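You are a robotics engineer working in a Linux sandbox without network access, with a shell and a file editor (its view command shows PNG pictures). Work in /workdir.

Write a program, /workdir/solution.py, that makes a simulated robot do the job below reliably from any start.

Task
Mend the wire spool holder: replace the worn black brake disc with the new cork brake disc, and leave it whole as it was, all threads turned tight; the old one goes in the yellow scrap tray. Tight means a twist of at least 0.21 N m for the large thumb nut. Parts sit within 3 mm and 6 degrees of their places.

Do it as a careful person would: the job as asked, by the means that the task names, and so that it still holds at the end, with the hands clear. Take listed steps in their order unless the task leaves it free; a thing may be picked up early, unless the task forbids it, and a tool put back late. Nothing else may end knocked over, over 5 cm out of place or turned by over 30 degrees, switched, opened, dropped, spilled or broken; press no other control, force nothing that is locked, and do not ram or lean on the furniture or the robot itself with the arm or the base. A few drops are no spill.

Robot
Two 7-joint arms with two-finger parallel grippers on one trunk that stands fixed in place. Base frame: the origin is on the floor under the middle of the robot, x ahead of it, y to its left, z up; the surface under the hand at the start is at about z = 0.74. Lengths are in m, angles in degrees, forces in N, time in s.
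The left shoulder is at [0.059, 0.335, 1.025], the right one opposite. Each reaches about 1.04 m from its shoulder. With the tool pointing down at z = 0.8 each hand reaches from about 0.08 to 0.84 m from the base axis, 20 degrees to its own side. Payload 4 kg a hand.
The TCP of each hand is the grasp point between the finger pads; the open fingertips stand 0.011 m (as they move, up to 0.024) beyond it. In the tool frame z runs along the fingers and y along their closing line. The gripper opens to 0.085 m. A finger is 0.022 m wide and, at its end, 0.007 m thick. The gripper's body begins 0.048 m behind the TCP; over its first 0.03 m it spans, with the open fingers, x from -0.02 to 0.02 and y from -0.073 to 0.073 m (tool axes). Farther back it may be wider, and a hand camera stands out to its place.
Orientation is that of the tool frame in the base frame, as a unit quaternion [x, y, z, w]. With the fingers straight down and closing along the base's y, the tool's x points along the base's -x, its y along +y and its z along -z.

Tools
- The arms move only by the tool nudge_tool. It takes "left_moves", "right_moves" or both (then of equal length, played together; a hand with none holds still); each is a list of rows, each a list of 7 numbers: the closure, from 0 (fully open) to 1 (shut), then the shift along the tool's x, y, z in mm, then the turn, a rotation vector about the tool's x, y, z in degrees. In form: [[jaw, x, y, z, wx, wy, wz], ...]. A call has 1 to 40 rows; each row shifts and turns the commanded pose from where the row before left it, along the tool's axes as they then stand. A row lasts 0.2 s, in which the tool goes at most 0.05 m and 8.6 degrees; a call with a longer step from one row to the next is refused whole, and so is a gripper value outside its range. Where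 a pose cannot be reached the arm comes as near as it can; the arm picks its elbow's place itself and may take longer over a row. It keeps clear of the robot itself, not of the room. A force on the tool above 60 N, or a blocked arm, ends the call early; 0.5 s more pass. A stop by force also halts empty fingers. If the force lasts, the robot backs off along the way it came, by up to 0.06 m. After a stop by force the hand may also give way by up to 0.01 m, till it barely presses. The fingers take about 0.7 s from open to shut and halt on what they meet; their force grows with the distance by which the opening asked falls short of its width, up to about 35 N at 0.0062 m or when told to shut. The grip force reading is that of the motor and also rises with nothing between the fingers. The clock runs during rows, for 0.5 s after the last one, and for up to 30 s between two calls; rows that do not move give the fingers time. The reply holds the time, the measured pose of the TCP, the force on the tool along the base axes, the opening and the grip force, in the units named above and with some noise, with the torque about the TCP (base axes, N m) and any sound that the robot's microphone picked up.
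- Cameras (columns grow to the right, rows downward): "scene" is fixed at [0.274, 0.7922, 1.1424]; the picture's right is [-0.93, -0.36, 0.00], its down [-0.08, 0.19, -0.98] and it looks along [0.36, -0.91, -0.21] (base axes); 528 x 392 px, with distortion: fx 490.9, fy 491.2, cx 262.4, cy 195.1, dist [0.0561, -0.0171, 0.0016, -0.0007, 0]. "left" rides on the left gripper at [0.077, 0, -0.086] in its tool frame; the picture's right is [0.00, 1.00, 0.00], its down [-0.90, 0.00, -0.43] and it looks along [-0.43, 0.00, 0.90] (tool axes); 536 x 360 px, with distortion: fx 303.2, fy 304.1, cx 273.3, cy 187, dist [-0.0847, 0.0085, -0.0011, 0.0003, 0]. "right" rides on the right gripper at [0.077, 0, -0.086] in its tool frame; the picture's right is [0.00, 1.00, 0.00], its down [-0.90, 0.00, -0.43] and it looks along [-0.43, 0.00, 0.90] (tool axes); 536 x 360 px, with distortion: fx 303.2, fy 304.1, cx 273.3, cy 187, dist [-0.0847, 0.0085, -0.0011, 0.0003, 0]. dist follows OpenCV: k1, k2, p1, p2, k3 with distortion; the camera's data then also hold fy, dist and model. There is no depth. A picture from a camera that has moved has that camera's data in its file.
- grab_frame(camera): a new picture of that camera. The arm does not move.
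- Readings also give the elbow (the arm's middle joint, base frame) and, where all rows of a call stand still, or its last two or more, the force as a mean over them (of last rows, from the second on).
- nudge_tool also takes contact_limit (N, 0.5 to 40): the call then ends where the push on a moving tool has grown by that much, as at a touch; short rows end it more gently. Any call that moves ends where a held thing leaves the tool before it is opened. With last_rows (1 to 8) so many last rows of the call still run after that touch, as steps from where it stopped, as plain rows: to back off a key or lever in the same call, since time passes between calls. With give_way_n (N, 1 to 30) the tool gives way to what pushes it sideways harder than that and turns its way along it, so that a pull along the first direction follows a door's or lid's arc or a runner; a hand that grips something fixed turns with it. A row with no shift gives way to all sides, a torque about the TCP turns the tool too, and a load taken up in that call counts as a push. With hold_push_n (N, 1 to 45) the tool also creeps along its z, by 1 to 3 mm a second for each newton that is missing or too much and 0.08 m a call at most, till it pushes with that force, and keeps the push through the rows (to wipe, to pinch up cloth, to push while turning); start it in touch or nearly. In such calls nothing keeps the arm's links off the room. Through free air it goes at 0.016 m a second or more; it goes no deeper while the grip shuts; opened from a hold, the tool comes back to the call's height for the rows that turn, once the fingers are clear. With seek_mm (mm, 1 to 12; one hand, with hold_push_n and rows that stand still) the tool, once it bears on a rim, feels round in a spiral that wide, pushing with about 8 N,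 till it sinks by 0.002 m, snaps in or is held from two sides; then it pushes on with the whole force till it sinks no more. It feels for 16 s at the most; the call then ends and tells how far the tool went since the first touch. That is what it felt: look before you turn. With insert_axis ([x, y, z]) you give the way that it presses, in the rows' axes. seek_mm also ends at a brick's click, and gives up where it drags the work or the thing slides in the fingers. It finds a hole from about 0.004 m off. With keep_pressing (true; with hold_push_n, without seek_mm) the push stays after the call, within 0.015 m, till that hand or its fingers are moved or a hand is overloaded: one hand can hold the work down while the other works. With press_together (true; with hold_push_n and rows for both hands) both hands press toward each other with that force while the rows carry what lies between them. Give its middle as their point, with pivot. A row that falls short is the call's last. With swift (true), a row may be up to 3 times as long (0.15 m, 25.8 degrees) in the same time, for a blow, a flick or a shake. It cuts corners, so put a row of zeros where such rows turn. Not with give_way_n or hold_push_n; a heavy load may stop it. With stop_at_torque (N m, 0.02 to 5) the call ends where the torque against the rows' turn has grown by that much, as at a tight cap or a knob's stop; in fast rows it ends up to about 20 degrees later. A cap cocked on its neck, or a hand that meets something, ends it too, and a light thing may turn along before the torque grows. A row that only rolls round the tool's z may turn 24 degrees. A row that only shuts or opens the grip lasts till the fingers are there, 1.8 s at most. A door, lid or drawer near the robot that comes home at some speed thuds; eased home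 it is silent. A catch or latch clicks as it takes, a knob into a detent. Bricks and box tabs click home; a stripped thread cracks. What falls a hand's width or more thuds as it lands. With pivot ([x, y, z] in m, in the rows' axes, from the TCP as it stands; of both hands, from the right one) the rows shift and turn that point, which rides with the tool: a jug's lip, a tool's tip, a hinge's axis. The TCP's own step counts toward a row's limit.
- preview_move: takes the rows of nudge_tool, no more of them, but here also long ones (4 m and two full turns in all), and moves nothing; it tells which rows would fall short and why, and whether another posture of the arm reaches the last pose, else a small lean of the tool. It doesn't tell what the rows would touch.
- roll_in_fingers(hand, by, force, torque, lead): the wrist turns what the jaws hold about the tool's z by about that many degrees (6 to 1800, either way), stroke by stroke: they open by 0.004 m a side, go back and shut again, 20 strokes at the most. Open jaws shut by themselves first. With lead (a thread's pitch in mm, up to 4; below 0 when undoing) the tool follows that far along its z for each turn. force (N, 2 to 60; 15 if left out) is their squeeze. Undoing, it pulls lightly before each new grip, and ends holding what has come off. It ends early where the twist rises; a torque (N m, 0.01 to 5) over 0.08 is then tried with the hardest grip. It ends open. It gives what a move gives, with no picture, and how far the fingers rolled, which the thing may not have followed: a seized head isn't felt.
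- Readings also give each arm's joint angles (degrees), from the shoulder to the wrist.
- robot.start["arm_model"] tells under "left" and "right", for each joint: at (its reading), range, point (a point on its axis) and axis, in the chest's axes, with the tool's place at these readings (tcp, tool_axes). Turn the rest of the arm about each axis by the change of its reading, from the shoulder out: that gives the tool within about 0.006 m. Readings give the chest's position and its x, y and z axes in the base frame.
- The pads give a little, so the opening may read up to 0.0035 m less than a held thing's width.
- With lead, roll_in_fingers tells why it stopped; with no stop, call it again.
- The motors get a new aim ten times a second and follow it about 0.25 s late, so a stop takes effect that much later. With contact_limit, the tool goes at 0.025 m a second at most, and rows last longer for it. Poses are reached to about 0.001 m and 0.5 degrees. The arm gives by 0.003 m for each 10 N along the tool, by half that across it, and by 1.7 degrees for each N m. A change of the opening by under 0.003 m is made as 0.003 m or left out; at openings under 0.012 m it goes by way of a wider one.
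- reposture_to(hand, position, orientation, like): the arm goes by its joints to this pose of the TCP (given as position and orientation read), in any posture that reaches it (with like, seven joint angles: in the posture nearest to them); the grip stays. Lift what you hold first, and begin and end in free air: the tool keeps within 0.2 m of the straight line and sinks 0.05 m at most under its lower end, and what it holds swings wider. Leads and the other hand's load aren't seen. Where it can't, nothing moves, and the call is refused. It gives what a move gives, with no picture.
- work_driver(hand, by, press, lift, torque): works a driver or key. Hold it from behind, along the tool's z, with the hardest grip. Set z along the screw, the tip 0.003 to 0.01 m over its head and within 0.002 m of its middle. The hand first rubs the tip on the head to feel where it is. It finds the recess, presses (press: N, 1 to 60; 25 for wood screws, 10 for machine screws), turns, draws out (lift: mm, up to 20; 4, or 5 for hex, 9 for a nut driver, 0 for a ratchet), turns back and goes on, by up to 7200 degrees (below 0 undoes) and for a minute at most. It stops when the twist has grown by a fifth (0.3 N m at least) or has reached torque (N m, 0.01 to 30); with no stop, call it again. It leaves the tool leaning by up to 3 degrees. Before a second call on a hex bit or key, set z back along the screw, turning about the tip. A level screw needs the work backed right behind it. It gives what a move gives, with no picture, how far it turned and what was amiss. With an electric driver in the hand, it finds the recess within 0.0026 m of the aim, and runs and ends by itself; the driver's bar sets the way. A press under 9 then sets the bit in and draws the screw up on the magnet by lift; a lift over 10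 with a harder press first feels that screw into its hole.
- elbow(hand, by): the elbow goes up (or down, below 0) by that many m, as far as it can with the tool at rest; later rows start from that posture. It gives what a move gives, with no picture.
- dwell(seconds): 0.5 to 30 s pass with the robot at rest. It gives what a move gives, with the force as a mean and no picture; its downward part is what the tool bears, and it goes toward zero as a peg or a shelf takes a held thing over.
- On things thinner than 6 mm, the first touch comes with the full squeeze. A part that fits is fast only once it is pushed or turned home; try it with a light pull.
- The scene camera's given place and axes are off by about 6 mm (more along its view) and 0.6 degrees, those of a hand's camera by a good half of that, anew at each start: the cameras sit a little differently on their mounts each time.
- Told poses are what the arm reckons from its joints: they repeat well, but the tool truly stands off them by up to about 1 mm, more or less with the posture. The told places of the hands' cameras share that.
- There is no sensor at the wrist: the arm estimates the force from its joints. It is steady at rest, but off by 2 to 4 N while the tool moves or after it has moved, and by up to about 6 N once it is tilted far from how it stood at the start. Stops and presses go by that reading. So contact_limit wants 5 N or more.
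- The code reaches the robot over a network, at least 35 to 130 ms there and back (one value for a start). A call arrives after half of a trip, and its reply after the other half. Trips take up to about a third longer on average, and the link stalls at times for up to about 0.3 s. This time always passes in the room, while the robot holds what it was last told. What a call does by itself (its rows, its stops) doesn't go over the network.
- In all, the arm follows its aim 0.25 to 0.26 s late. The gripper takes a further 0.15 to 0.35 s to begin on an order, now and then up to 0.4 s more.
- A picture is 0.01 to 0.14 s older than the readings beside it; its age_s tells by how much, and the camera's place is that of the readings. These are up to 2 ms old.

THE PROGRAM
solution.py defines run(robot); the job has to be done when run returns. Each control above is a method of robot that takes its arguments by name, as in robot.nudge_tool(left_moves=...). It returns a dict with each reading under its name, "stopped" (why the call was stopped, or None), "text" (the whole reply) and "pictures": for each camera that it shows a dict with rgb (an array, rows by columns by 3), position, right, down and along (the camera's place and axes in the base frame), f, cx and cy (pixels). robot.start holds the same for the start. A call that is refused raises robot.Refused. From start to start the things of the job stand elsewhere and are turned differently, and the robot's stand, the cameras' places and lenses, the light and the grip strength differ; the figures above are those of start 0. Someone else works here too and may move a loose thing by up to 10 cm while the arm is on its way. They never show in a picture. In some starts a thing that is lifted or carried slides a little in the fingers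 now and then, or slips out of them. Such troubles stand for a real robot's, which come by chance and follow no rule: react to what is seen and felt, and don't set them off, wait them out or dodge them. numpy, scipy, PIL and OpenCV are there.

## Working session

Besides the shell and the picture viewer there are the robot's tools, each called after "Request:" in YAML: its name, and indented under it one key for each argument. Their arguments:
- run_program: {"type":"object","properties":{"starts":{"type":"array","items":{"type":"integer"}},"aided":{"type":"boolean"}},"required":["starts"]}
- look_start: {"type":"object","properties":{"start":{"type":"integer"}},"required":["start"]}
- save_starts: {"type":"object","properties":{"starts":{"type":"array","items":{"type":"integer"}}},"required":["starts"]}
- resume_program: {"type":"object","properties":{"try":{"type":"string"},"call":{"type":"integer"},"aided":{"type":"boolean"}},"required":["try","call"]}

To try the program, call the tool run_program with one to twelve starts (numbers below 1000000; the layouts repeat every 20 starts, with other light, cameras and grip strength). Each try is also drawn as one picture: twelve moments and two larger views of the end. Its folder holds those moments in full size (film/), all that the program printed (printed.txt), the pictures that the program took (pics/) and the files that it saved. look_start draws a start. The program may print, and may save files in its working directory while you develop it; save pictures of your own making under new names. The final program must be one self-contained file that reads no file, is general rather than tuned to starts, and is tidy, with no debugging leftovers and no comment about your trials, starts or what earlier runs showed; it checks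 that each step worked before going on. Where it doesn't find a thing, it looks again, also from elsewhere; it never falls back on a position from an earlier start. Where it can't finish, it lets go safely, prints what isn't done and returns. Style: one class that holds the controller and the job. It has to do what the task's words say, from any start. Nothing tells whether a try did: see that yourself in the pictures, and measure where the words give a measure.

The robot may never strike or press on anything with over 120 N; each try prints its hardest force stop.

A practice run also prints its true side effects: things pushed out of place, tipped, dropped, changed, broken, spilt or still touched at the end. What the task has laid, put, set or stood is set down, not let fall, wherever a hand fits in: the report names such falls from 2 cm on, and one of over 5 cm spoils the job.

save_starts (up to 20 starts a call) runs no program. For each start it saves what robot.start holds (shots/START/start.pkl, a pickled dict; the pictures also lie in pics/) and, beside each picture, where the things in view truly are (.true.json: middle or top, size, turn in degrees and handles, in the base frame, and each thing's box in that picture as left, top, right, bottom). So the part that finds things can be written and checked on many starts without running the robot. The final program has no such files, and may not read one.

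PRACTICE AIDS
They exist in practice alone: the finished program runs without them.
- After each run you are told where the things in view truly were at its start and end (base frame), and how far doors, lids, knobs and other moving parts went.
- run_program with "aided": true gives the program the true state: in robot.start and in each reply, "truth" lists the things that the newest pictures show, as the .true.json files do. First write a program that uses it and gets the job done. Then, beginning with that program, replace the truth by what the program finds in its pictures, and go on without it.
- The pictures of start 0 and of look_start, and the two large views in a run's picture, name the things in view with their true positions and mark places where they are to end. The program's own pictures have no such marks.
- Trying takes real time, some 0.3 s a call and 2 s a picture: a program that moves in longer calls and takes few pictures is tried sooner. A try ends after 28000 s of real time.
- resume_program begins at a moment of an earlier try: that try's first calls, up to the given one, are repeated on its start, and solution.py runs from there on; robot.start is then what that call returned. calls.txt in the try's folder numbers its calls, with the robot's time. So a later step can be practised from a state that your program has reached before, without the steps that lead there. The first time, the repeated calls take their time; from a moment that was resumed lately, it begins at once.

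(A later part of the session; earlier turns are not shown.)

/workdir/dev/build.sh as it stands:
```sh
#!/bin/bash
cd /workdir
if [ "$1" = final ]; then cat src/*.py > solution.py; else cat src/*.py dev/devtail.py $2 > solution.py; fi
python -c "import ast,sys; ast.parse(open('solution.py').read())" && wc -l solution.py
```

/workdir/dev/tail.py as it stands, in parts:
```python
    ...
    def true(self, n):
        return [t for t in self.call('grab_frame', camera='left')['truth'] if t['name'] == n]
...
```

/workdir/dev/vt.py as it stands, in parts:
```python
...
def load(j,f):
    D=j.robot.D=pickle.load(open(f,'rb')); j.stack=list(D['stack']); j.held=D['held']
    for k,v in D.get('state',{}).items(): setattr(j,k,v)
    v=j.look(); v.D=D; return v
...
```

```bash
cd /workdir; cat dev/drop2.py; cat dev/devtail.py; dev/build.sh dev dev/drop2.py
```

```text
SEED = 5


class Drop(Dev):
    def __init__(self, robot):
        super().__init__(robot)
        self.rng = rng = np.random.default_rng(SEED + int(1e4 * abs(robot.start['left_position'][0])) + int(robot.start['pictures']['left']['rgb'].sum() % 1000))
        off = str(rng.choice(['nut', 'spring', 'collar', 'spool', 'spool', 'plate', 'worn disc']))
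        on = str(rng.choice([n for n in ['nut', 'spring', 'collar', 'spool', 'spool', 'plate', 'cork disc'] if n != off]))
        self.plan = {(off, False): int(rng.integers(0, 9)), (on, True): int(rng.integers(1, 9))}
        print('plan', self.plan)

    def play(self, rows, hand='left', **options):
        key = self.held and (self.held.name, 'put_on' in self.where or 'start_nut' in self.where)
        if key in self.plan and not options and 'travel' in self.where and np.abs(np.array(rows)[:, 1:4]).sum() > 40:
            i = self.plan[key]
            if i >= len(rows):
                self.plan[key] -= len(rows)
            else:
                del self.plan[key]
                jaw = 1 - (PARTS[key[0]].width + 0.004) / FULL_OPENING
                rows = [list(r) for r in rows[:i + 4]]
                rows += [[1.0] + STILL] * (i + 4 - len(rows))
                rows = rows[:i] + [[jaw] + r[1:] for r in rows[i:]] + [[jaw] + STILL] * 2 + [[1.0] + STILL]
                self.log('DROP', key); print('DROP', key, 'call', self.ncall)
                self.call('nudge_tool', left_moves=rows)
                self.call('nudge_tool', left_moves=[[1.0] + STILL])
                self.aim_here()
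                return 'dropped'
        return super().play(rows, hand, **options)

    def find_fallen(self, name):
        try:
            return super().find_fallen(name)
        finally:
            t = self.truth.get(NAMES[name], {})
            print('   ', name, 'truly', t.get('centre'), 'tilt', t.get('tilt'), 'LOST' if name in self.fallen else 'on spindle' if name in self.stack else 'found %s %.0f' % (self.loose[name].at.round(3), self.lean(self.loose[name])))


def run(robot):
    job = Drop(robot)
    try:
        job.mend()
    except Exception:
        job.log(traceback.format_exc()); raise
    print('clock', job.reading['clock'], 'looks', job.n, 'calls', job.ncall)


import pickle, copy, time, traceback, sys
np.set_printoptions(suppress=True, precision=4, linewidth=250)
NAMES = {'nut': 'large thumb nut', 'spring': 'brake spring', 'collar': 'red clamp collar', 'spool': 'small blue spool', 'plate': 'brass carrier plate', 'worn disc': 'worn black brake disc', 'cork disc': 'cork brake disc'}
STATE = ('mount', 'white', 'holder', 'board', 'tray', 'stack', 'loose', 'fallen', 'held', 'tight', 'favoured', 'heading', 'tilt', 'jaw', 'aim')


def short(x):
    if isinstance(x, SimpleNamespace):
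        if hasattr(x, 'lens'): return 'view'
        return '<' + ' '.join(f'{k}={short(v)}' for k, v in vars(x).items() if k not in ('bare', 'mount')) + '>'
    if isinstance(x, np.ndarray): return str(x) if x.size < 10 else 'arr'
    if isinstance(x, (float, np.floating)): return f'{x:.4g}'
    if isinstance(x, (tuple, list)): return '(' + ','.join(map(short, x)) + ')'
    return str(x) if not callable(x) else 'fn'


class Dev(SpoolHolderRepair):
    def __init__(self, robot):
        super().__init__(robot)
        self.f = open('log.txt', 'w'); self.level_ = 0; self.n = 0; self.truth = {}; self.ncall = 0; self.where = []

    def log(self, *a):
        print(f"{self.reading['clock']:7.1f} #{self.ncall:<4d}", ' ' * self.level_, *a, file=self.f, flush=True)

    def call(self, control, **kw):
        before = self.reading
        try:
            return super().call(control, **kw)
        finally:
            self.ncall += 1
            r = self.reading
            for t in r.get('truth') or []: self.truth[t['name']] = t
            if control not in ('grab_frame', 'dwell'):
                self.log('.', control, len(kw.get('left_moves', [])), *[f'{k}={v}' for k, v in kw.items() if k in ('contact_limit', 'seek_mm', 'torque')], r['left_position'], 'F', r['left_force'], 'w', r['left_gripper_width'], 'J', [round(a) for a in r['left_joint angles']], (r['stopped'] or '')[:140])

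    def state(self):
        s = {k: copy.deepcopy(getattr(self, k)) for k in STATE if hasattr(self, k)}
        if s.get('board') is not None: s['board'].bare = s['board'].bare.astype(np.float16)
        return s

    def look(self):
        v = super().look()
        self.n += 1
        tag = self.where[-1] if self.where else ''
        rep = {k: x for k, x in self.reading.items() if k not in ('pictures', 'arm_model')}
        s = self.state()
        pickle.dump(dict(pic=v.lens, rep=rep, stack=list(self.stack), held=s['held'], state=s, truth=copy.deepcopy(self.truth), ncall=self.ncall), open(f'p{self.n:03d}_{tag}.pkl', 'wb'))
        self.log('LOOK', self.n, 'h %.0f t %.0f' % (self.heading, self.tilt))
        return v

    def err(self, name, pose):
        t = self.truth.get(NAMES.get(name, name))
        if not t or pose is None: return ''
        return 'ERR ' + str(np.round((pose.at - np.array(t.get('centre', t.get('top')))) * 1000, 1)) + ' tilt ' + str(t.get('tilt'))


def wrap(name):
    inner = getattr(SpoolHolderRepair, name)

    def outer(self, *a, **k):
        vision = name in VISION
        if not vision:
            self.log('>', name, *map(short, a)); self.where.append(name)
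        self.level_ += 1; t0 = time.process_time()
        try:
            r = inner(self, *a, **k)
        except RuntimeError as e:
            self.level_ -= 1; self.log('!', name, e); raise
        finally:
            if not vision: self.where.pop()
        self.level_ -= 1
        extra = ''
        if name in ('find_part', 'find_on_spindle'): extra = self.err(a[1], r)
        if name == 'examine': extra = self.err(a[0], r)
        if name == 'check_hold': extra = self.err(self.held.name, self.in_hand())
        if name == 'look_at_holder': extra = self.err('spool holder foot', self.holder)
        if name in ('find_tray', 'fit_tray'): extra = self.err('scrap tray', r)
        if name == 'survey': extra = short([self.mount, self.holder, self.tray, self.board]) + self.err('spool holder foot', self.holder)
        if vision or r is not None or extra:
            self.log('<', name, *([short(x) for x in a[1:2] if isinstance(x, str)]), short(r), extra, 'cpu %.1f' % (time.process_time() - t0))
        return r
    setattr(Dev, name, outer)


VISION = ['find_part', 'find_on_spindle', 'check_hold', 'find_holder', 'find_tray', 'fit_tray', 'fit_holder', 'fit_part_', 'spindle_tip', 'free_spot', 'heading_for', 'fit_any_way_up']
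for _n in VISION + 'survey scrap recover find_fallen examine drag_clear check_scrap give_up take pick rearrange park hover locate set_down look_at_holder lift_off take_off lower_onto_spindle put_on reach_round_nut thread_holds undo_nut start_nut tighten_nut go_home travel search'.split():
    if hasattr(SpoolHolderRepair, _n): wrap(_n)


def run(robot):
    job = Dev(robot)
    try:
        job.mend()
    except Exception:
        job.log(traceback.format_exc()); raise
    print('clock', job.reading['clock'], 'looks', job.n, 'calls', job.ncall)
1643 solution.py
```

```bash
cd /workdir; df -h . | tail -1; du -sh runs; nproc
```

```text
/dev/vda        252G  7.1G   75G   9% /
5.7G	runs
2
```

Request:
run_program:
  starts: [61,63]
  aided: true

```text
start 61: the program ran to its end; ended at 1037 s after 569 calls; force stops 0; side effects: none; picture: runs/035_start61/film.png
truly, at the start (base frame, m): spool holder foot middle [0.502, 0.09, 0.831], turned -115.0 degrees; cork brake disc middle [0.455, 0.331, 0.756], turned -7.0 degrees; brass carrier plate middle [0.502, 0.09, 0.8], turned -115.0 degrees; small blue spool middle [0.502, 0.09, 0.831], turned -115.0 degrees; red clamp collar middle [0.502, 0.09, 0.864], turned -115.0 degrees; brake spring middle [0.502, 0.09, 0.882], turned -115.0 degrees; large thumb nut middle [0.502, 0.09, 0.9], turned -115.0 degrees; worn black brake disc middle [0.502, 0.09, 0.792], turned -115.0 degrees; scrap tray top [0.506, -0.11, 0.756], turned -92.0 degrees; yellow scrap tray middle [0.506, -0.11, 0.764], turned -92.0 degrees
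truly, at the end (base frame, m): spool holder foot middle [0.502, 0.091, 0.831], turned -115.0 degrees; cork brake disc middle [0.502, 0.091, 0.792], turned -7.0 degrees; brass carrier plate middle [0.502, 0.09, 0.8], turned -150.0 degrees; small blue spool middle [0.503, 0.09, 0.831], turned -125.0 degrees; red clamp collar middle [0.502, 0.091, 0.864], turned -105.0 degrees; brake spring middle [0.502, 0.09, 0.882], turned -104.0 degrees; large thumb nut middle [0.502, 0.091, 0.9], turned -83.0 degrees; worn black brake disc middle [0.506, -0.109, 0.76], turned -152.0 degrees; scrap tray top [0.506, -0.109, 0.756], turned -92.0 degrees; spool holder board middle [0.513, 0.08, 0.746], turned -92.0 degrees; yellow scrap tray middle [0.506, -0.109, 0.764], turned -92.0 degrees
plan {('plate', False): 7, ('spool', True): 1}
DROP ('plate', False) call 170
Setback: the plate slipped out of the fingers.
    plate truly [0.418, -0.21, 0.756] tilt 0 found [ 0.418 -0.209  0.756] 0
DROP ('spool', True) call 309
Setback: the spool slipped out of the fingers.
    spool truly [0.556, 0.315, 0.778] tilt 0 found [0.557 0.315 0.778] 0
Setback: the spool slipped out of the fingers.
    spool truly [0.556, 0.315, 0.778] tilt 0 found [0.557 0.316 0.778] 0
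The cork disc is fitted, the nut is tight and the worn disc lies in the tray.
clock 1036.6 looks 86 calls 569

start 63: the program ran to its end; ended at 1031 s after 579 calls; force stops 0; side effects: none; picture: runs/035_start63/film.png
truly, at the start (base frame, m): spool holder foot middle [0.548, 0.069, 0.831], turned -69.0 degrees; cork brake disc middle [0.433, 0.205, 0.756], turned -114.0 degrees; brass carrier plate middle [0.548, 0.069, 0.8], turned -69.0 degrees; small blue spool middle [0.548, 0.069, 0.831], turned -69.0 degrees; red clamp collar middle [0.548, 0.069, 0.864], turned -69.0 degrees; brake spring middle [0.548, 0.069, 0.882], turned -69.0 degrees; large thumb nut middle [0.548, 0.069, 0.9], turned -69.0 degrees; worn black brake disc middle [0.548, 0.069, 0.792], turned -69.0 degrees; scrap tray top [0.551, -0.128, 0.756], turned -89.0 degrees; yellow scrap tray middle [0.551, -0.128, 0.764], turned -89.0 degrees
truly, at the end (base frame, m): spool holder foot middle [0.548, 0.069, 0.831], turned -69.0 degrees; cork brake disc middle [0.548, 0.068, 0.792], turned -114.0 degrees; brass carrier plate middle [0.547, 0.068, 0.8], turned -73.0 degrees; small blue spool middle [0.548, 0.068, 0.831], turned 1.0 degrees; red clamp collar middle [0.548, 0.068, 0.864], turned -70.0 degrees; brake spring middle [0.547, 0.069, 0.882], turned -69.0 degrees; large thumb nut middle [0.548, 0.069, 0.9], turned 130.0 degrees; worn black brake disc middle [0.549, -0.127, 0.76], turned -75.0 degrees; scrap tray top [0.552, -0.13, 0.756], turned -89.0 degrees; spool holder board middle [0.547, 0.062, 0.746], turned -89.0 degrees
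plan {('spool', False): 0, ('nut', True): 5}
DROP ('spool', False) call 159
Setback: the spool slipped out of the fingers.
    spool truly [0.594, 0.227, 0.778] tilt 180 found [0.594 0.226 0.778] 0
DROP ('nut', True) call 399
Setback: the nut slipped out of the fingers.
    nut truly [0.435, -0.022, 0.759] tilt 180 found [ 0.434 -0.023  0.759] 180
The cork disc is fitted, the nut is tight and the worn disc lies in the tray.
clock 1030.4 looks 86 calls 579
```

```bash
cd /workdir; ls runs | tail -4; dev/build.sh final; cp solution.py dev/final_v3.py; grep -nE "truth|pickle|open\(|devtail" solution.py; python -m pyflakes solution.py 2>&1 | head; md5sum solution.py
```

```text
034_start73
034_start75
035_start61
035_start63
1497 solution.py
python3.13: No module named pyflakes
d71b35043f1a592997f886245cac0932  solution.py
```

Request:
run_program:
  starts: [112,113,114,115,116]

```text
start 112: the program ran to its end; ended at 770 s after 455 calls; force stops 0; side effects: none; picture: runs/036_start112/film.png
truly, at the start (base frame, m): spool holder foot middle [0.528, 0.169, 0.831], turned -115.0 degrees; cork brake disc middle [0.563, 0.39, 0.756], turned -125.0 degrees; brass carrier plate middle [0.528, 0.169, 0.8], turned -115.0 degrees; small blue spool middle [0.528, 0.169, 0.831], turned -115.0 degrees; red clamp collar middle [0.528, 0.169, 0.864], turned -115.0 degrees; brake spring middle [0.528, 0.169, 0.882], turned -115.0 degrees; large thumb nut middle [0.528, 0.169, 0.9], turned -115.0 degrees; worn black brake disc middle [0.528, 0.169, 0.792], turned -115.0 degrees; scrap tray top [0.561, -0.01, 0.756], turned -90.0 degrees; spool holder board middle [0.562, 0.18, 0.746], turned -90.0 degrees; yellow scrap tray middle [0.561,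 -0.01, 0.764], turned -90.0 degrees
truly, at the end (base frame, m): spool holder foot middle [0.528, 0.17, 0.831], turned -115.0 degrees; cork brake disc middle [0.528, 0.169, 0.792], turned -125.0 degrees; brass carrier plate middle [0.529, 0.169, 0.8], turned -111.0 degrees; small blue spool middle [0.529, 0.169, 0.831], turned -111.0 degrees; red clamp collar middle [0.528, 0.169, 0.864], turned -113.0 degrees; brake spring middle [0.528, 0.17, 0.882], turned -113.0 degrees; large thumb nut middle [0.528, 0.17, 0.9], turned -56.0 degrees; worn black brake disc middle [0.559, -0.004, 0.76], turned -128.0 degrees; scrap tray top [0.561, -0.015, 0.756], turned -90.0 degrees; spool holder board middle [0.562, 0.18, 0.746], turned -90.0 degrees; yellow scrap tray middle [0.561, -0.015, 0.764], turned -90.0 degrees
The cork disc is fitted, the nut is tight and the worn disc lies in the tray.

start 113: the program ran to its end; ended at 785 s after 439 calls; force stops 0; side effects: none; picture: runs/036_start113/film.png
truly, at the start (base frame, m): spool holder foot middle [0.657, 0.098, 0.831], turned -74.0 degrees; cork brake disc middle [0.609, 0.369, 0.756], turned -67.0 degrees; brass carrier plate middle [0.657, 0.098, 0.8], turned -74.0 degrees; small blue spool middle [0.657, 0.098, 0.831], turned -74.0 degrees; red clamp collar middle [0.657, 0.098, 0.864], turned -74.0 degrees; brake spring middle [0.657, 0.098, 0.882], turned -74.0 degrees; large thumb nut middle [0.657, 0.098, 0.9], turned -74.0 degrees; worn black brake disc middle [0.657, 0.098, 0.792], turned -74.0 degrees; scrap tray top [0.644, -0.065, 0.756], turned -88.0 degrees; yellow scrap tray middle [0.644, -0.065, 0.764], turned -88.0 degrees
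truly, at the end (base frame, m): spool holder foot middle [0.657, 0.099, 0.831], turned -74.0 degrees; cork brake disc middle [0.657, 0.098, 0.792], turned -77.0 degrees; brass carrier plate middle [0.657, 0.099, 0.8], turned -66.0 degrees; small blue spool middle [0.657, 0.099, 0.831], turned -75.0 degrees; red clamp collar middle [0.657, 0.099, 0.864], turned -76.0 degrees; brake spring middle [0.657, 0.099, 0.882], turned -71.0 degrees; large thumb nut middle [0.657, 0.099, 0.9], turned -19.0 degrees; worn black brake disc middle [0.644, -0.061, 0.76], turned -65.0 degrees; scrap tray top [0.645, -0.066, 0.756], turned -88.0 degrees; spool holder board middle [0.639, 0.125, 0.746], turned -88.0 degrees; yellow scrap tray middle [0.645, -0.066, 0.764], turned -88.0 degrees
The cork disc is fitted, the nut is tight and the worn disc lies in the tray.

start 114: the program ran to its end; ended at 820 s after 457 calls; force stops 0; side effects: none; picture: runs/036_start114/film.png
truly, at the start (base frame, m): spool holder foot middle [0.582, 0.161, 0.831], turned -94.0 degrees; cork brake disc middle [0.699, 0.257, 0.756], turned -143.0 degrees; brass carrier plate middle [0.582, 0.161, 0.8], turned -94.0 degrees; small blue spool middle [0.582, 0.161, 0.831], turned -94.0 degrees; red clamp collar middle [0.582, 0.161, 0.864], turned -94.0 degrees; brake spring middle [0.582, 0.161, 0.882], turned -94.0 degrees; large thumb nut middle [0.582, 0.161, 0.9], turned -94.0 degrees; worn black brake disc middle [0.582, 0.161, 0.792], turned -94.0 degrees; scrap tray top [0.765, 0.115, 0.756], turned -50.0 degrees
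truly, at the end (base frame, m): spool holder foot middle [0.582, 0.161, 0.831], turned -94.0 degrees; cork brake disc middle [0.582, 0.161, 0.792], turned -152.0 degrees; brass carrier plate middle [0.582, 0.161, 0.8], turned -83.0 degrees; small blue spool middle [0.582, 0.161, 0.831], turned -94.0 degrees; red clamp collar middle [0.582, 0.161, 0.864], turned -94.0 degrees; brake spring middle [0.582, 0.161, 0.882], turned -94.0 degrees; large thumb nut middle [0.582, 0.161, 0.9], turned -36.0 degrees; worn black brake disc middle [0.768, 0.118, 0.76], turned -85.0 degrees; scrap tray top [0.766, 0.115, 0.756], turned -50.0 degrees; spool holder board middle [0.647, 0.132, 0.746], turned -91.0 degrees; yellow scrap tray middle [0.766, 0.115, 0.764], turned -50.0 degrees
The cork disc is fitted, the nut is tight and the worn disc lies in the tray.

start 115: the program ran to its end; ended at 1178 s after 655 calls; force stops 0; side effects: none; picture: runs/036_start115/film.png
truly, at the start (base frame, m): spool holder foot middle [0.639, 0.071, 0.831], turned -96.0 degrees; cork brake disc middle [0.781, 0.1, 0.756], turned 99.0 degrees; brass carrier plate middle [0.639, 0.071, 0.8], turned -96.0 degrees; small blue spool middle [0.639, 0.071, 0.831], turned -96.0 degrees; red clamp collar middle [0.639, 0.071, 0.864], turned -96.0 degrees; brake spring middle [0.639, 0.071, 0.882], turned -96.0 degrees; large thumb nut middle [0.639, 0.071, 0.9], turned -96.0 degrees; worn black brake disc middle [0.639, 0.071, 0.792], turned -96.0 degrees; scrap tray top [0.679, -0.125, 0.756], turned -91.0 degrees; yellow scrap tray middle [0.679, -0.125, 0.764], turned -91.0 degrees
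truly, at the end (base frame, m): spool holder foot middle [0.639, 0.071, 0.831], turned -96.0 degrees; cork brake disc middle [0.639, 0.07, 0.792], turned 72.0 degrees; brass carrier plate middle [0.639, 0.071, 0.8], turned -96.0 degrees; small blue spool middle [0.639, 0.07, 0.831], turned -85.0 degrees; red clamp collar middle [0.639, 0.071, 0.864], turned -101.0 degrees; brake spring middle [0.639, 0.071, 0.882], turned -97.0 degrees; large thumb nut middle [0.926, 0.096, 0.747], turned 148.0 degrees; worn black brake disc middle [0.68, -0.125, 0.76], turned -72.0 degrees; scrap tray top [0.68, -0.126, 0.756], turned -91.0 degrees; yellow scrap tray middle [0.68, -0.126, 0.764], turned -91.0 degrees; spool holder board middle [0.682, 0.065, 0.746], turned -91.0 degrees; spool holder leaflet middle [1.026, -0.033, 0.873], turned -97.0 degrees
Setback: the nut slipped out of the fingers.
Setback: the nut is not in sight.
Setback: the hand does not reach the nut.
Setback: the hand does not reach the nut.
Setback: the hand does not reach the nut.
Setback: the hand does not reach the nut.
Setback: the hand does not reach the nut.
Setback: the hand does not reach the nut.
Setback: the hand does not reach the nut.
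Setback: the hand does not reach the nut.
Setback: the hand does not reach the nut.
Setback: the hand does not reach the nut.
Setback: the hand does not reach the nut.
Not done: the nut is not back on the spindle; the nut has not been tightened.

start 116: the program ran to its end; ended at 785 s after 444 calls; force stops 0; side effects: none; picture: runs/036_start116/film.png
truly, at the start (base frame, m): spool holder foot middle [0.509, 0.129, 0.831], turned -91.0 degrees; cork brake disc middle [0.374, 0.105, 0.756], turned -38.0 degrees; brass carrier plate middle [0.509, 0.129, 0.8], turned -91.0 degrees; small blue spool middle [0.509, 0.129, 0.831], turned -91.0 degrees; red clamp collar middle [0.509, 0.129, 0.864], turned -91.0 degrees; brake spring middle [0.509, 0.129, 0.882], turned -91.0 degrees; large thumb nut middle [0.509, 0.129, 0.9], turned -91.0 degrees; worn black brake disc middle [0.509, 0.129, 0.792], turned -91.0 degrees; scrap tray top [0.439, -0.1, 0.756], turned -90.0 degrees; yellow scrap tray middle [0.439, -0.1, 0.764], turned -90.0 degrees; spool holder leaflet middle [0.74, 0.259, 0.873], turned -92.0 degrees; spool holder board middle [0.437, 0.09, 0.746], turned -90.0 degrees
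truly, at the end (base frame, m): spool holder foot middle [0.509, 0.129, 0.831], turned -91.0 degrees; cork brake disc middle [0.509, 0.129, 0.792], turned -28.0 degrees; brass carrier plate middle [0.51, 0.129, 0.8], turned -92.0 degrees; small blue spool middle [0.51, 0.129, 0.831], turned -91.0 degrees; red clamp collar middle [0.51, 0.129, 0.864], turned -94.0 degrees; brake spring middle [0.509, 0.129, 0.882], turned -98.0 degrees; large thumb nut middle [0.509, 0.129, 0.9], turned -37.0 degrees; worn black brake disc middle [0.439, -0.097, 0.76], turned -101.0 degrees; scrap tray top [0.439, -0.1, 0.756], turned -90.0 degrees; spool holder board middle [0.437, 0.09, 0.746], turned -90.0 degrees; spool holder leaflet middle [0.74, 0.259, 0.873], turned -92.0 degrees; yellow scrap tray middle [0.439, -0.1, 0.764], turned -90.0 degrees
The cork disc is fitted, the nut is tight and the worn disc lies in the tray.
```

View /workdir/runs/036_start115/film.png

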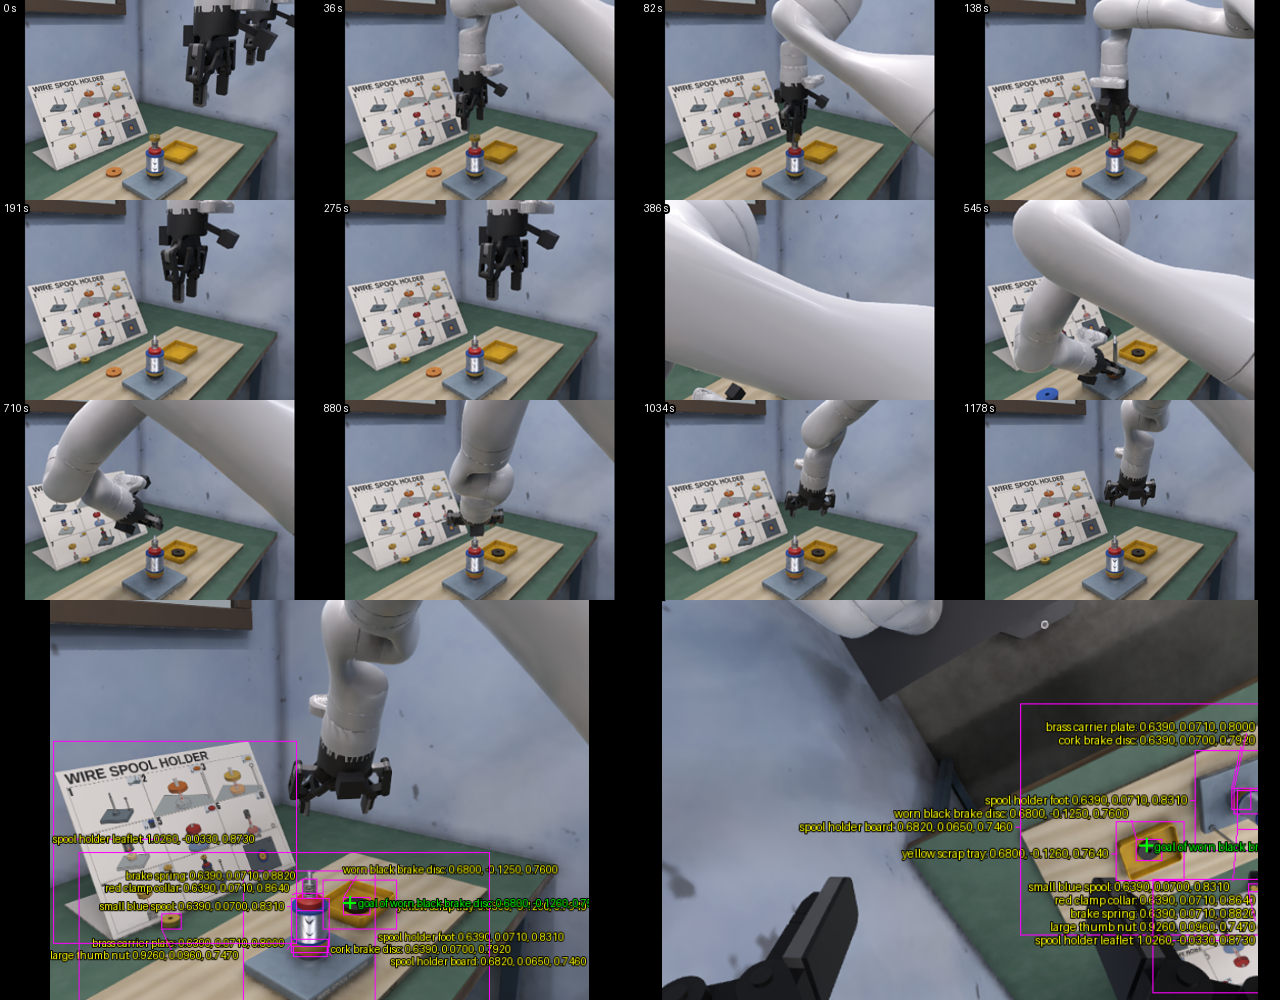

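```bash
cd /workdir; ls runs/036_start115 runs/036_start115/pics | head -30; wc -l runs/036_start115/calls.txt; grep -n -i "left the tool" runs/036_start115/calls.txt | cut -c1-300; sed -n 1,3p runs/036_start115/calls.txt | cut -c1-300
```

```text
runs/036_start115:
calls.txt
film
film.png
pics
printed.txt
solution.py

runs/036_start115/pics:
000_left.json
000_left.png
000_right.json
000_right.png
000_scene.json
000_scene.png
007_left.json
007_left.png
011_left.json
011_left.png
017_left.json
017_left.png
021_left.json
021_left.png
026_left.json
026_left.png
030_left.json
030_left.png
034_left.json
034_left.png
107_left.json
655 runs/036_start115/calls.txt
1 2.8 s nudge_tool
2 4.2 s reposture_to
3 5.0 s nudge_tool
```

```bash
cd /workdir; sed -n 95,175p runs/036_start115/calls.txt | tr '\n' ';'; echo; ls runs/036_start115/pics/*.png | xargs -n1 basename | tr '\n' ' '; cat dev/mos.py; cat dev/vt.py; cat dev/mkres.py; ls runs/036_start115/film
```

```text
95 193.2 s grab_frame;96 195.9 s nudge_tool;97 199.6 s nudge_tool;98 200.9 s elbow;99 202.1 s dwell;100 202.2 s grab_frame;101 203.6 s nudge_tool;102 207.2 s nudge_tool;103 208.7 s nudge_tool;104 210.2 s reposture_to;105 211.1 s nudge_tool;106 211.9 s nudge_tool;107 213.1 s dwell;108 213.2 s grab_frame;109 215.2 s nudge_tool;110 216.3 s dwell;111 216.5 s grab_frame;112 220.2 s nudge_tool;113 221.3 s dwell;114 221.4 s grab_frame;115 225.5 s nudge_tool;116 230.8 s nudge_tool;117 232.1 s elbow;118 233.2 s dwell;119 233.4 s grab_frame;120 235.8 s nudge_tool;121 237.1 s elbow;122 238.3 s dwell;123 238.4 s grab_frame;124 247.0 s nudge_tool;125 248.1 s dwell;126 248.2 s grab_frame;127 250.8 s nudge_tool;128 251.9 s dwell;129 252.0 s grab_frame;130 254.7 s nudge_tool;131 255.8 s dwell;132 256.0 s grab_frame;133 262.4 s nudge_tool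;134 263.6 s dwell;135 263.7 s grab_frame;136 264.6 s nudge_tool;137 275.1 s reposture_to;138 275.9 s nudge_tool;139 277.1 s dwell;140 277.2 s grab_frame;141 280.3 s nudge_tool;142 283.9 s nudge_tool;143 285.3 s elbow;144 286.4 s dwell;145 286.6 s grab_frame;146 287.9 s nudge_tool;147 291.6 s nudge_tool;148 293.1 s nudge_tool;149 294.6 s reposture_to;150 295.4 s nudge_tool;151 296.3 s nudge_tool;152 297.4 s dwell;153 297.6 s grab_frame;154 299.4 s nudge_tool;155 300.6 s dwell;156 300.7 s grab_frame;157 302.4 s nudge_tool;158 303.5 s dwell;159 303.7 s grab_frame;160 307.9 s nudge_tool;161 313.3 s nudge_tool;162 314.6 s elbow;163 315.7 s dwell;164 315.9 s grab_frame;165 318.3 s nudge_tool;166 319.6 s elbow;167 320.8 s dwell;168 320.9 s grab_frame;169 328.2 s nudge_tool;170 331.1 s elbow;171 332.2 s dwell;172 332.4 s grab_frame;173 333.6 s nudge_tool;174 336.4 s nudge_tool;175 337.5 s nudge_tool;
000_left.png 000_right.png 000_scene.png 007_left.png 011_left.png 017_left.png 021_left.png 026_left.png 030_left.png 034_left.png 107_left.png 121_left.png 127_left.png 136_left.png 139_left.png 142_left.png 148_left.png 153_left.png 156_left.png 160_left.png 163_left.png 166_left.png 172_left.png 177_left.png 186_left.png 189_left.png 192_left.png 198_left.png 202_left.png 207_left.png 215_left.png 221_left.png 226_left.png 231_left.png 242_left.png 246_left.png 252_left.png 257_left.png 266_left.png 271_left.png 276_left.png 281_left.png 292_left.png 296_left.png 302_left.png 307_left.png 315_left.png 321_left.png 325_left.png 330_left.png 335_left.png 338_left.png 346_left.png 351_left.png 362_left.png 367_left.png 369_left.png 373_left.png 379_left.png 388_left.png 393_left.png 395_left.png 401_left.png 406_left.png 415_left.png 421_left.png 423_left.png 431_left.png 436_left.png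 446_left.png 451_left.png 453_left.png 461_left.png 466_left.png 477_left.png 481_left.png 485_left.png 493_left.png 499_left.png 503_left.png 507_left.png 515_left.png 521_left.png 524_left.png 528_left.png 536_left.png 542_left.png 546_left.png 549_left.png 557_left.png 563_left.png 573_left.png 577_left.png 585_left.png 591_left.png 595_left.png 599_left.png 607_left.png 612_left.png 616_left.png 620_left.png 628_left.png 633_left.png 637_left.png 642_left.png 650_left.png 655_left.png 665_left.png 670_left.png 678_left.png 683_left.png 687_left.png 691_left.png 700_left.png 705_left.png 708_left.png 712_left.png import sys
from PIL import Image
out=sys.argv[1]; cols=int(sys.argv[2]); sc=float(sys.argv[3]); fs=sys.argv[4:]
ims=[Image.open(f).convert('RGB') for f in fs]
w=int(max(i.width for i in ims)*sc); h=int(max(i.height for i in ims)*sc)
W=Image.new('RGB',(w*cols,h*((len(ims)+cols-1)//cols)))
for k,i in enumerate(ims): W.paste(i.resize((int(i.width*sc),int(i.height*sc)),Image.LANCZOS),(w*(k%cols),h*(k//cols)))
W.save(out)
"""offline vision harness"""
import os
os.environ['OMP_NUM_THREADS']=os.environ['OPENBLAS_NUM_THREADS']='1'
import sys, pickle, glob, time, numpy as np, cv2
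cv2.setNumThreads(1)
src=''.join(open('/workdir/src/'+f).read() for f in sorted(os.listdir('/workdir/src')) if f.endswith('.py'))
open('/workdir/dev/all.py','w').write(src)
exec(compile(src,'/workdir/dev/all.py','exec'))
np.set_printoptions(suppress=True, precision=2, linewidth=200)
NAMES = {'nut': 'large thumb nut', 'spring': 'brake spring', 'collar': 'red clamp collar', 'spool': 'small blue spool', 'plate': 'brass carrier plate', 'worn disc': 'worn black brake disc', 'cork disc': 'cork brake disc'}
class Fake:
    Refused=KeyError
    def __init__(s): s.start=pickle.load(open('/workdir/shots/0/start.pkl','rb'))
    def grab_frame(s,camera): return dict(s.D['rep'],pictures={'left':s.D['pic']},stopped=None)
    def dwell(s,seconds): return dict(s.D['rep'],stopped=None)
def newjob(): return SpoolHolderRepair(Fake())
def load(j,f):
    D=j.robot.D=pickle.load(open(f,'rb')); j.stack=list(D['stack']); j.held=D['held']
    for k,v in D.get('state',{}).items(): setattr(j,k,v)
    v=j.look(); v.D=D; return v
def truth_holder(D):
    t=D['truth']['spool holder foot']; return SimpleNamespace(at=np.array(t['centre'])*FLAT,yaw=t['yaw'])
def draw(j,v,pts,solids,scale=3,crop=None):
    im=np.ascontiguousarray(v.lens['rgb'][...,::-1]).copy()
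    c,_=cv2.findContours(v.clear,cv2.RETR_LIST,cv2.CHAIN_APPROX_NONE)
    im=cv2.resize(im,None,fx=scale,fy=scale,interpolation=cv2.INTER_CUBIC)
    cv2.polylines(im,[((k+.5)*scale).astype(np.int32) for k in c],True,(255,0,255),1)
    u=j.project(v,pts[j.visible(v,pts,solids)])
    for p in u: cv2.circle(im,tuple(int(x*16) for x in (p+.5)*scale-.5),16,(0,255,0),-1,cv2.LINE_AA,4)
    if crop:
        c=(u.mean(0)*scale).astype(int); im=cv2.getRectSubPix(im,(crop,crop),(float(c[0]),float(c[1])))
    return im
"""mkres.py PKL 'python statements on job' -> dev/res.py (practice harness for resumed tries)"""
import sys, pickle, base64, zlib
D=pickle.load(open(sys.argv[1],'rb')); S=pickle.load(open('/workdir/shots/0/start.pkl','rb'))
blob=base64.b64encode(zlib.compress(pickle.dumps((D['state'],S['arm_model'])))).decode()
body=sys.argv[2] if len(sys.argv)>2 else 'pass'
open('/workdir/dev/res.py','w').write(f'''

import base64, zlib
def run(robot):
    state, model = pickle.loads(zlib.decompress(base64.b64decode({blob!r})))
    robot.start.setdefault('arm_model', model)
    job = Dev(robot)
    for k, v in state.items(): setattr(job, k, v)
    job.board.bare = job.board.bare.astype(np.float32)
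    job.aim_here(); job.survey = lambda: None
    try:
        exec({body!r}, globals(), dict(job=job))
        job.mend()
    except Exception:
        job.log(traceback.format_exc()); raise
    print('clock', job.reading['clock'], 'looks', job.n, 'calls', job.ncall)
''')
print(D['ncall'], D['rep']['clock'])
00_0s.png
01_36s.png
02_82s.png
03_138s.png
04_191s.png
05_275s.png
06_386s.png
07_545s.png
08_710s.png
09_880s.png
10_1034s.png
11_1178s.png
```

```bash
cd /workdir; python - <<'E'
import json,glob,numpy as np
for s in range(20):
    T={}
    for f in glob.glob(f'shots/{s}/pics/*.true.json'):
        d=json.load(open(f))
        for t in (d if isinstance(d,list) else d.get('things',d)):
            T[t['name']]=t
    b=T.get('spool holder board'); l=T.get('spool holder leaflet')
    print(s, b and {k:b[k] for k in b if k not in('box','name')}, l and {k:l[k] for k in l if k not in('box','name')})
E
```

```text
0 {'centre': [0.583, 0.121, 0.746], 'size': [0.84, 0.32, 0.012], 'yaw': -89.0, 'tilt': 0, 'foot_top_z': [0.74, 0.752]} None
1 {'centre': [0.513, 0.081, 0.746], 'size': [0.84, 0.32, 0.012], 'yaw': -92.0, 'tilt': 0, 'foot_top_z': [0.74, 0.752]} None
2 None None
3 {'centre': [0.547, 0.062, 0.746], 'size': [0.84, 0.32, 0.012], 'yaw': -89.0, 'tilt': 0, 'foot_top_z': [0.74, 0.752]} None
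4 None None
5 None None
6 None None
7 {'centre': [0.621, 0.204, 0.746], 'size': [0.84, 0.32, 0.012], 'yaw': -87.0, 'tilt': 0, 'foot_top_z': [0.74, 0.752]} None
8 None None
9 None None
10 None None
11 None None
12 {'centre': [0.562, 0.18, 0.746], 'size': [0.84, 0.32, 0.012], 'yaw': -90.0, 'tilt': 0, 'foot_top_z': [0.74, 0.752]} None
13 None None
14 {'centre': [0.647, 0.132, 0.746], 'size': [0.84, 0.32, 0.012], 'yaw': -91.0, 'tilt': 0, 'foot_top_z': [0.74, 0.752]} None
15 None None
16 {'centre': [0.437, 0.09, 0.746], 'size': [0.84, 0.32, 0.012], 'yaw': -90.0, 'tilt': 0, 'foot_top_z': [0.74, 0.752]} {'centre': [0.74, 0.259, 0.873], 'size': [0.42, 0.193, 0.265], 'yaw': -92.0, 'tilt': 0, 'foot_top_z': [0.74, 1.005]}
17 {'centre': [0.446, 0.184, 0.746], 'size': [0.84, 0.32, 0.012], 'yaw': -92.0, 'tilt': 0, 'foot_top_z': [0.74, 0.752]} None
18 {'centre': [0.56, 0.106, 0.746], 'size': [0.84, 0.32, 0.012], 'yaw': -94.0, 'tilt': 0, 'foot_top_z': [0.74, 0.752]} None
19 {'centre': [0.48, 0.102, 0.746], 'size': [0.84, 0.32, 0.012], 'yaw': -91.0, 'tilt': 0, 'foot_top_z': [0.74, 0.752]} None
```

```bash
cd /workdir; sed -n 66,96p runs/036_start115/calls.txt | tr '\n' ';'; P=runs/036_start115/pics; python dev/mos.py v/a.png 3 0.9 runs/036_start115/film/04_191s.png $P/107_left.png $P/121_left.png $P/160_left.png $P/163_left.png $P/166_left.png $P/172_left.png $P/186_left.png $P/189_left.png $P/192_left.png $P/198_left.png $P/557_left.png; grep -h "leaflet" -r runs/*/printed.txt | head -3; python - <<'E'
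import pickle,glob,numpy as np
seen={}
for d in sorted(glob.glob('/workdir/runs/*_start*')):
    s=int(d.split('start')[1])%20
    fs=sorted(glob.glob(d+'/p*.pkl'))
    if not fs or s in seen: continue
    try: T=pickle.load(open(fs[-1],'rb')).get('truth') or {}
    except Exception as e: continue
    if isinstance(T,list): T={t['name']:t for t in T}
    b,l=T.get('spool holder board'),T.get('spool holder leaflet')
    if b and l:
        seen[s]=1
        y=np.radians(b['yaw']); a=np.array([np.cos(y),np.sin(y)]); n=np.array([-a[1],a[0]])
        d_=np.array(l['centre'][:2])-b['centre'][:2]
        print(s,'along %.3f behind %.3f'%(d_@a,d_@n-0.16),'dyaw',l['yaw']-b['yaw'],l['size'])
E
```

```text
66 137.9 s nudge_tool;67 139.2 s nudge_tool;68 144.3 s nudge_tool;69 145.4 s nudge_tool;70 146.6 s nudge_tool;71 151.8 s nudge_tool;72 153.4 s nudge_tool;73 158.6 s nudge_tool;74 159.6 s nudge_tool;75 160.7 s nudge_tool;76 161.7 s nudge_tool;77 162.7 s nudge_tool;78 164.5 s nudge_tool;79 169.7 s nudge_tool;80 170.7 s nudge_tool;81 171.9 s nudge_tool;82 173.1 s dwell;83 173.2 s grab_frame;84 177.2 s nudge_tool;85 178.3 s nudge_tool;86 179.5 s nudge_tool;87 181.1 s nudge_tool;88 182.2 s nudge_tool;89 183.0 s nudge_tool;90 186.3 s nudge_tool;91 187.9 s nudge_tool;92 191.0 s reposture_to;93 191.8 s nudge_tool;94 193.0 s dwell;95 193.2 s grab_frame;96 195.9 s nudge_tool;1 along 0.003 behind 0.161 dyaw 9.0 [0.42, 0.193, 0.265]
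14 along 0.061 behind 0.221 dyaw 13.0 [0.42, 0.193, 0.265]
16 along -0.169 behind 0.143 dyaw -2.0 [0.42, 0.193, 0.265]
8 along 0.098 behind 0.157 dyaw -10.0 [0.42, 0.193, 0.265]
0 along 0.085 behind 0.164 dyaw -6.0 [0.42, 0.193, 0.265]
7 along 0.103 behind 0.190 dyaw -10.0 [0.42, 0.193, 0.265]
10 along 0.097 behind 0.168 dyaw -3.0 [0.42, 0.193, 0.265]
11 along 0.039 behind 0.133 dyaw -3.0 [0.42, 0.193, 0.265]
13 along 0.070 behind 0.223 dyaw 3.0 [0.42, 0.193, 0.265]
15 along 0.092 behind 0.185 dyaw -6.0 [0.42, 0.193, 0.265]
19 along -0.066 behind 0.167 dyaw -2.0 [0.42, 0.193, 0.265]
3 along -0.138 behind 0.169 dyaw 0.0 [0.42, 0.193, 0.265]
4 along 0.052 behind 0.221 dyaw -8.0 [0.42, 0.193, 0.265]
6 along -0.011 behind 0.222 dyaw 6.0 [0.42, 0.193, 0.265]
9 along -0.023 behind 0.192 dyaw -4.0 [0.42, 0.193, 0.265]
12 along -0.062 behind 0.181 dyaw 1.0 [0.42, 0.193, 0.265]
17 along 0.032 behind 0.182 dyaw -13.0 [0.42, 0.193, 0.265]
18 along 0.050 behind 0.199 dyaw 0.0 [0.42, 0.193, 0.265]
2 along -0.081 behind 0.167 dyaw -10.0 [0.42, 0.193, 0.265]
5 along -0.088 behind 0.198 dyaw -3.0 [0.42, 0.193, 0.265]
```

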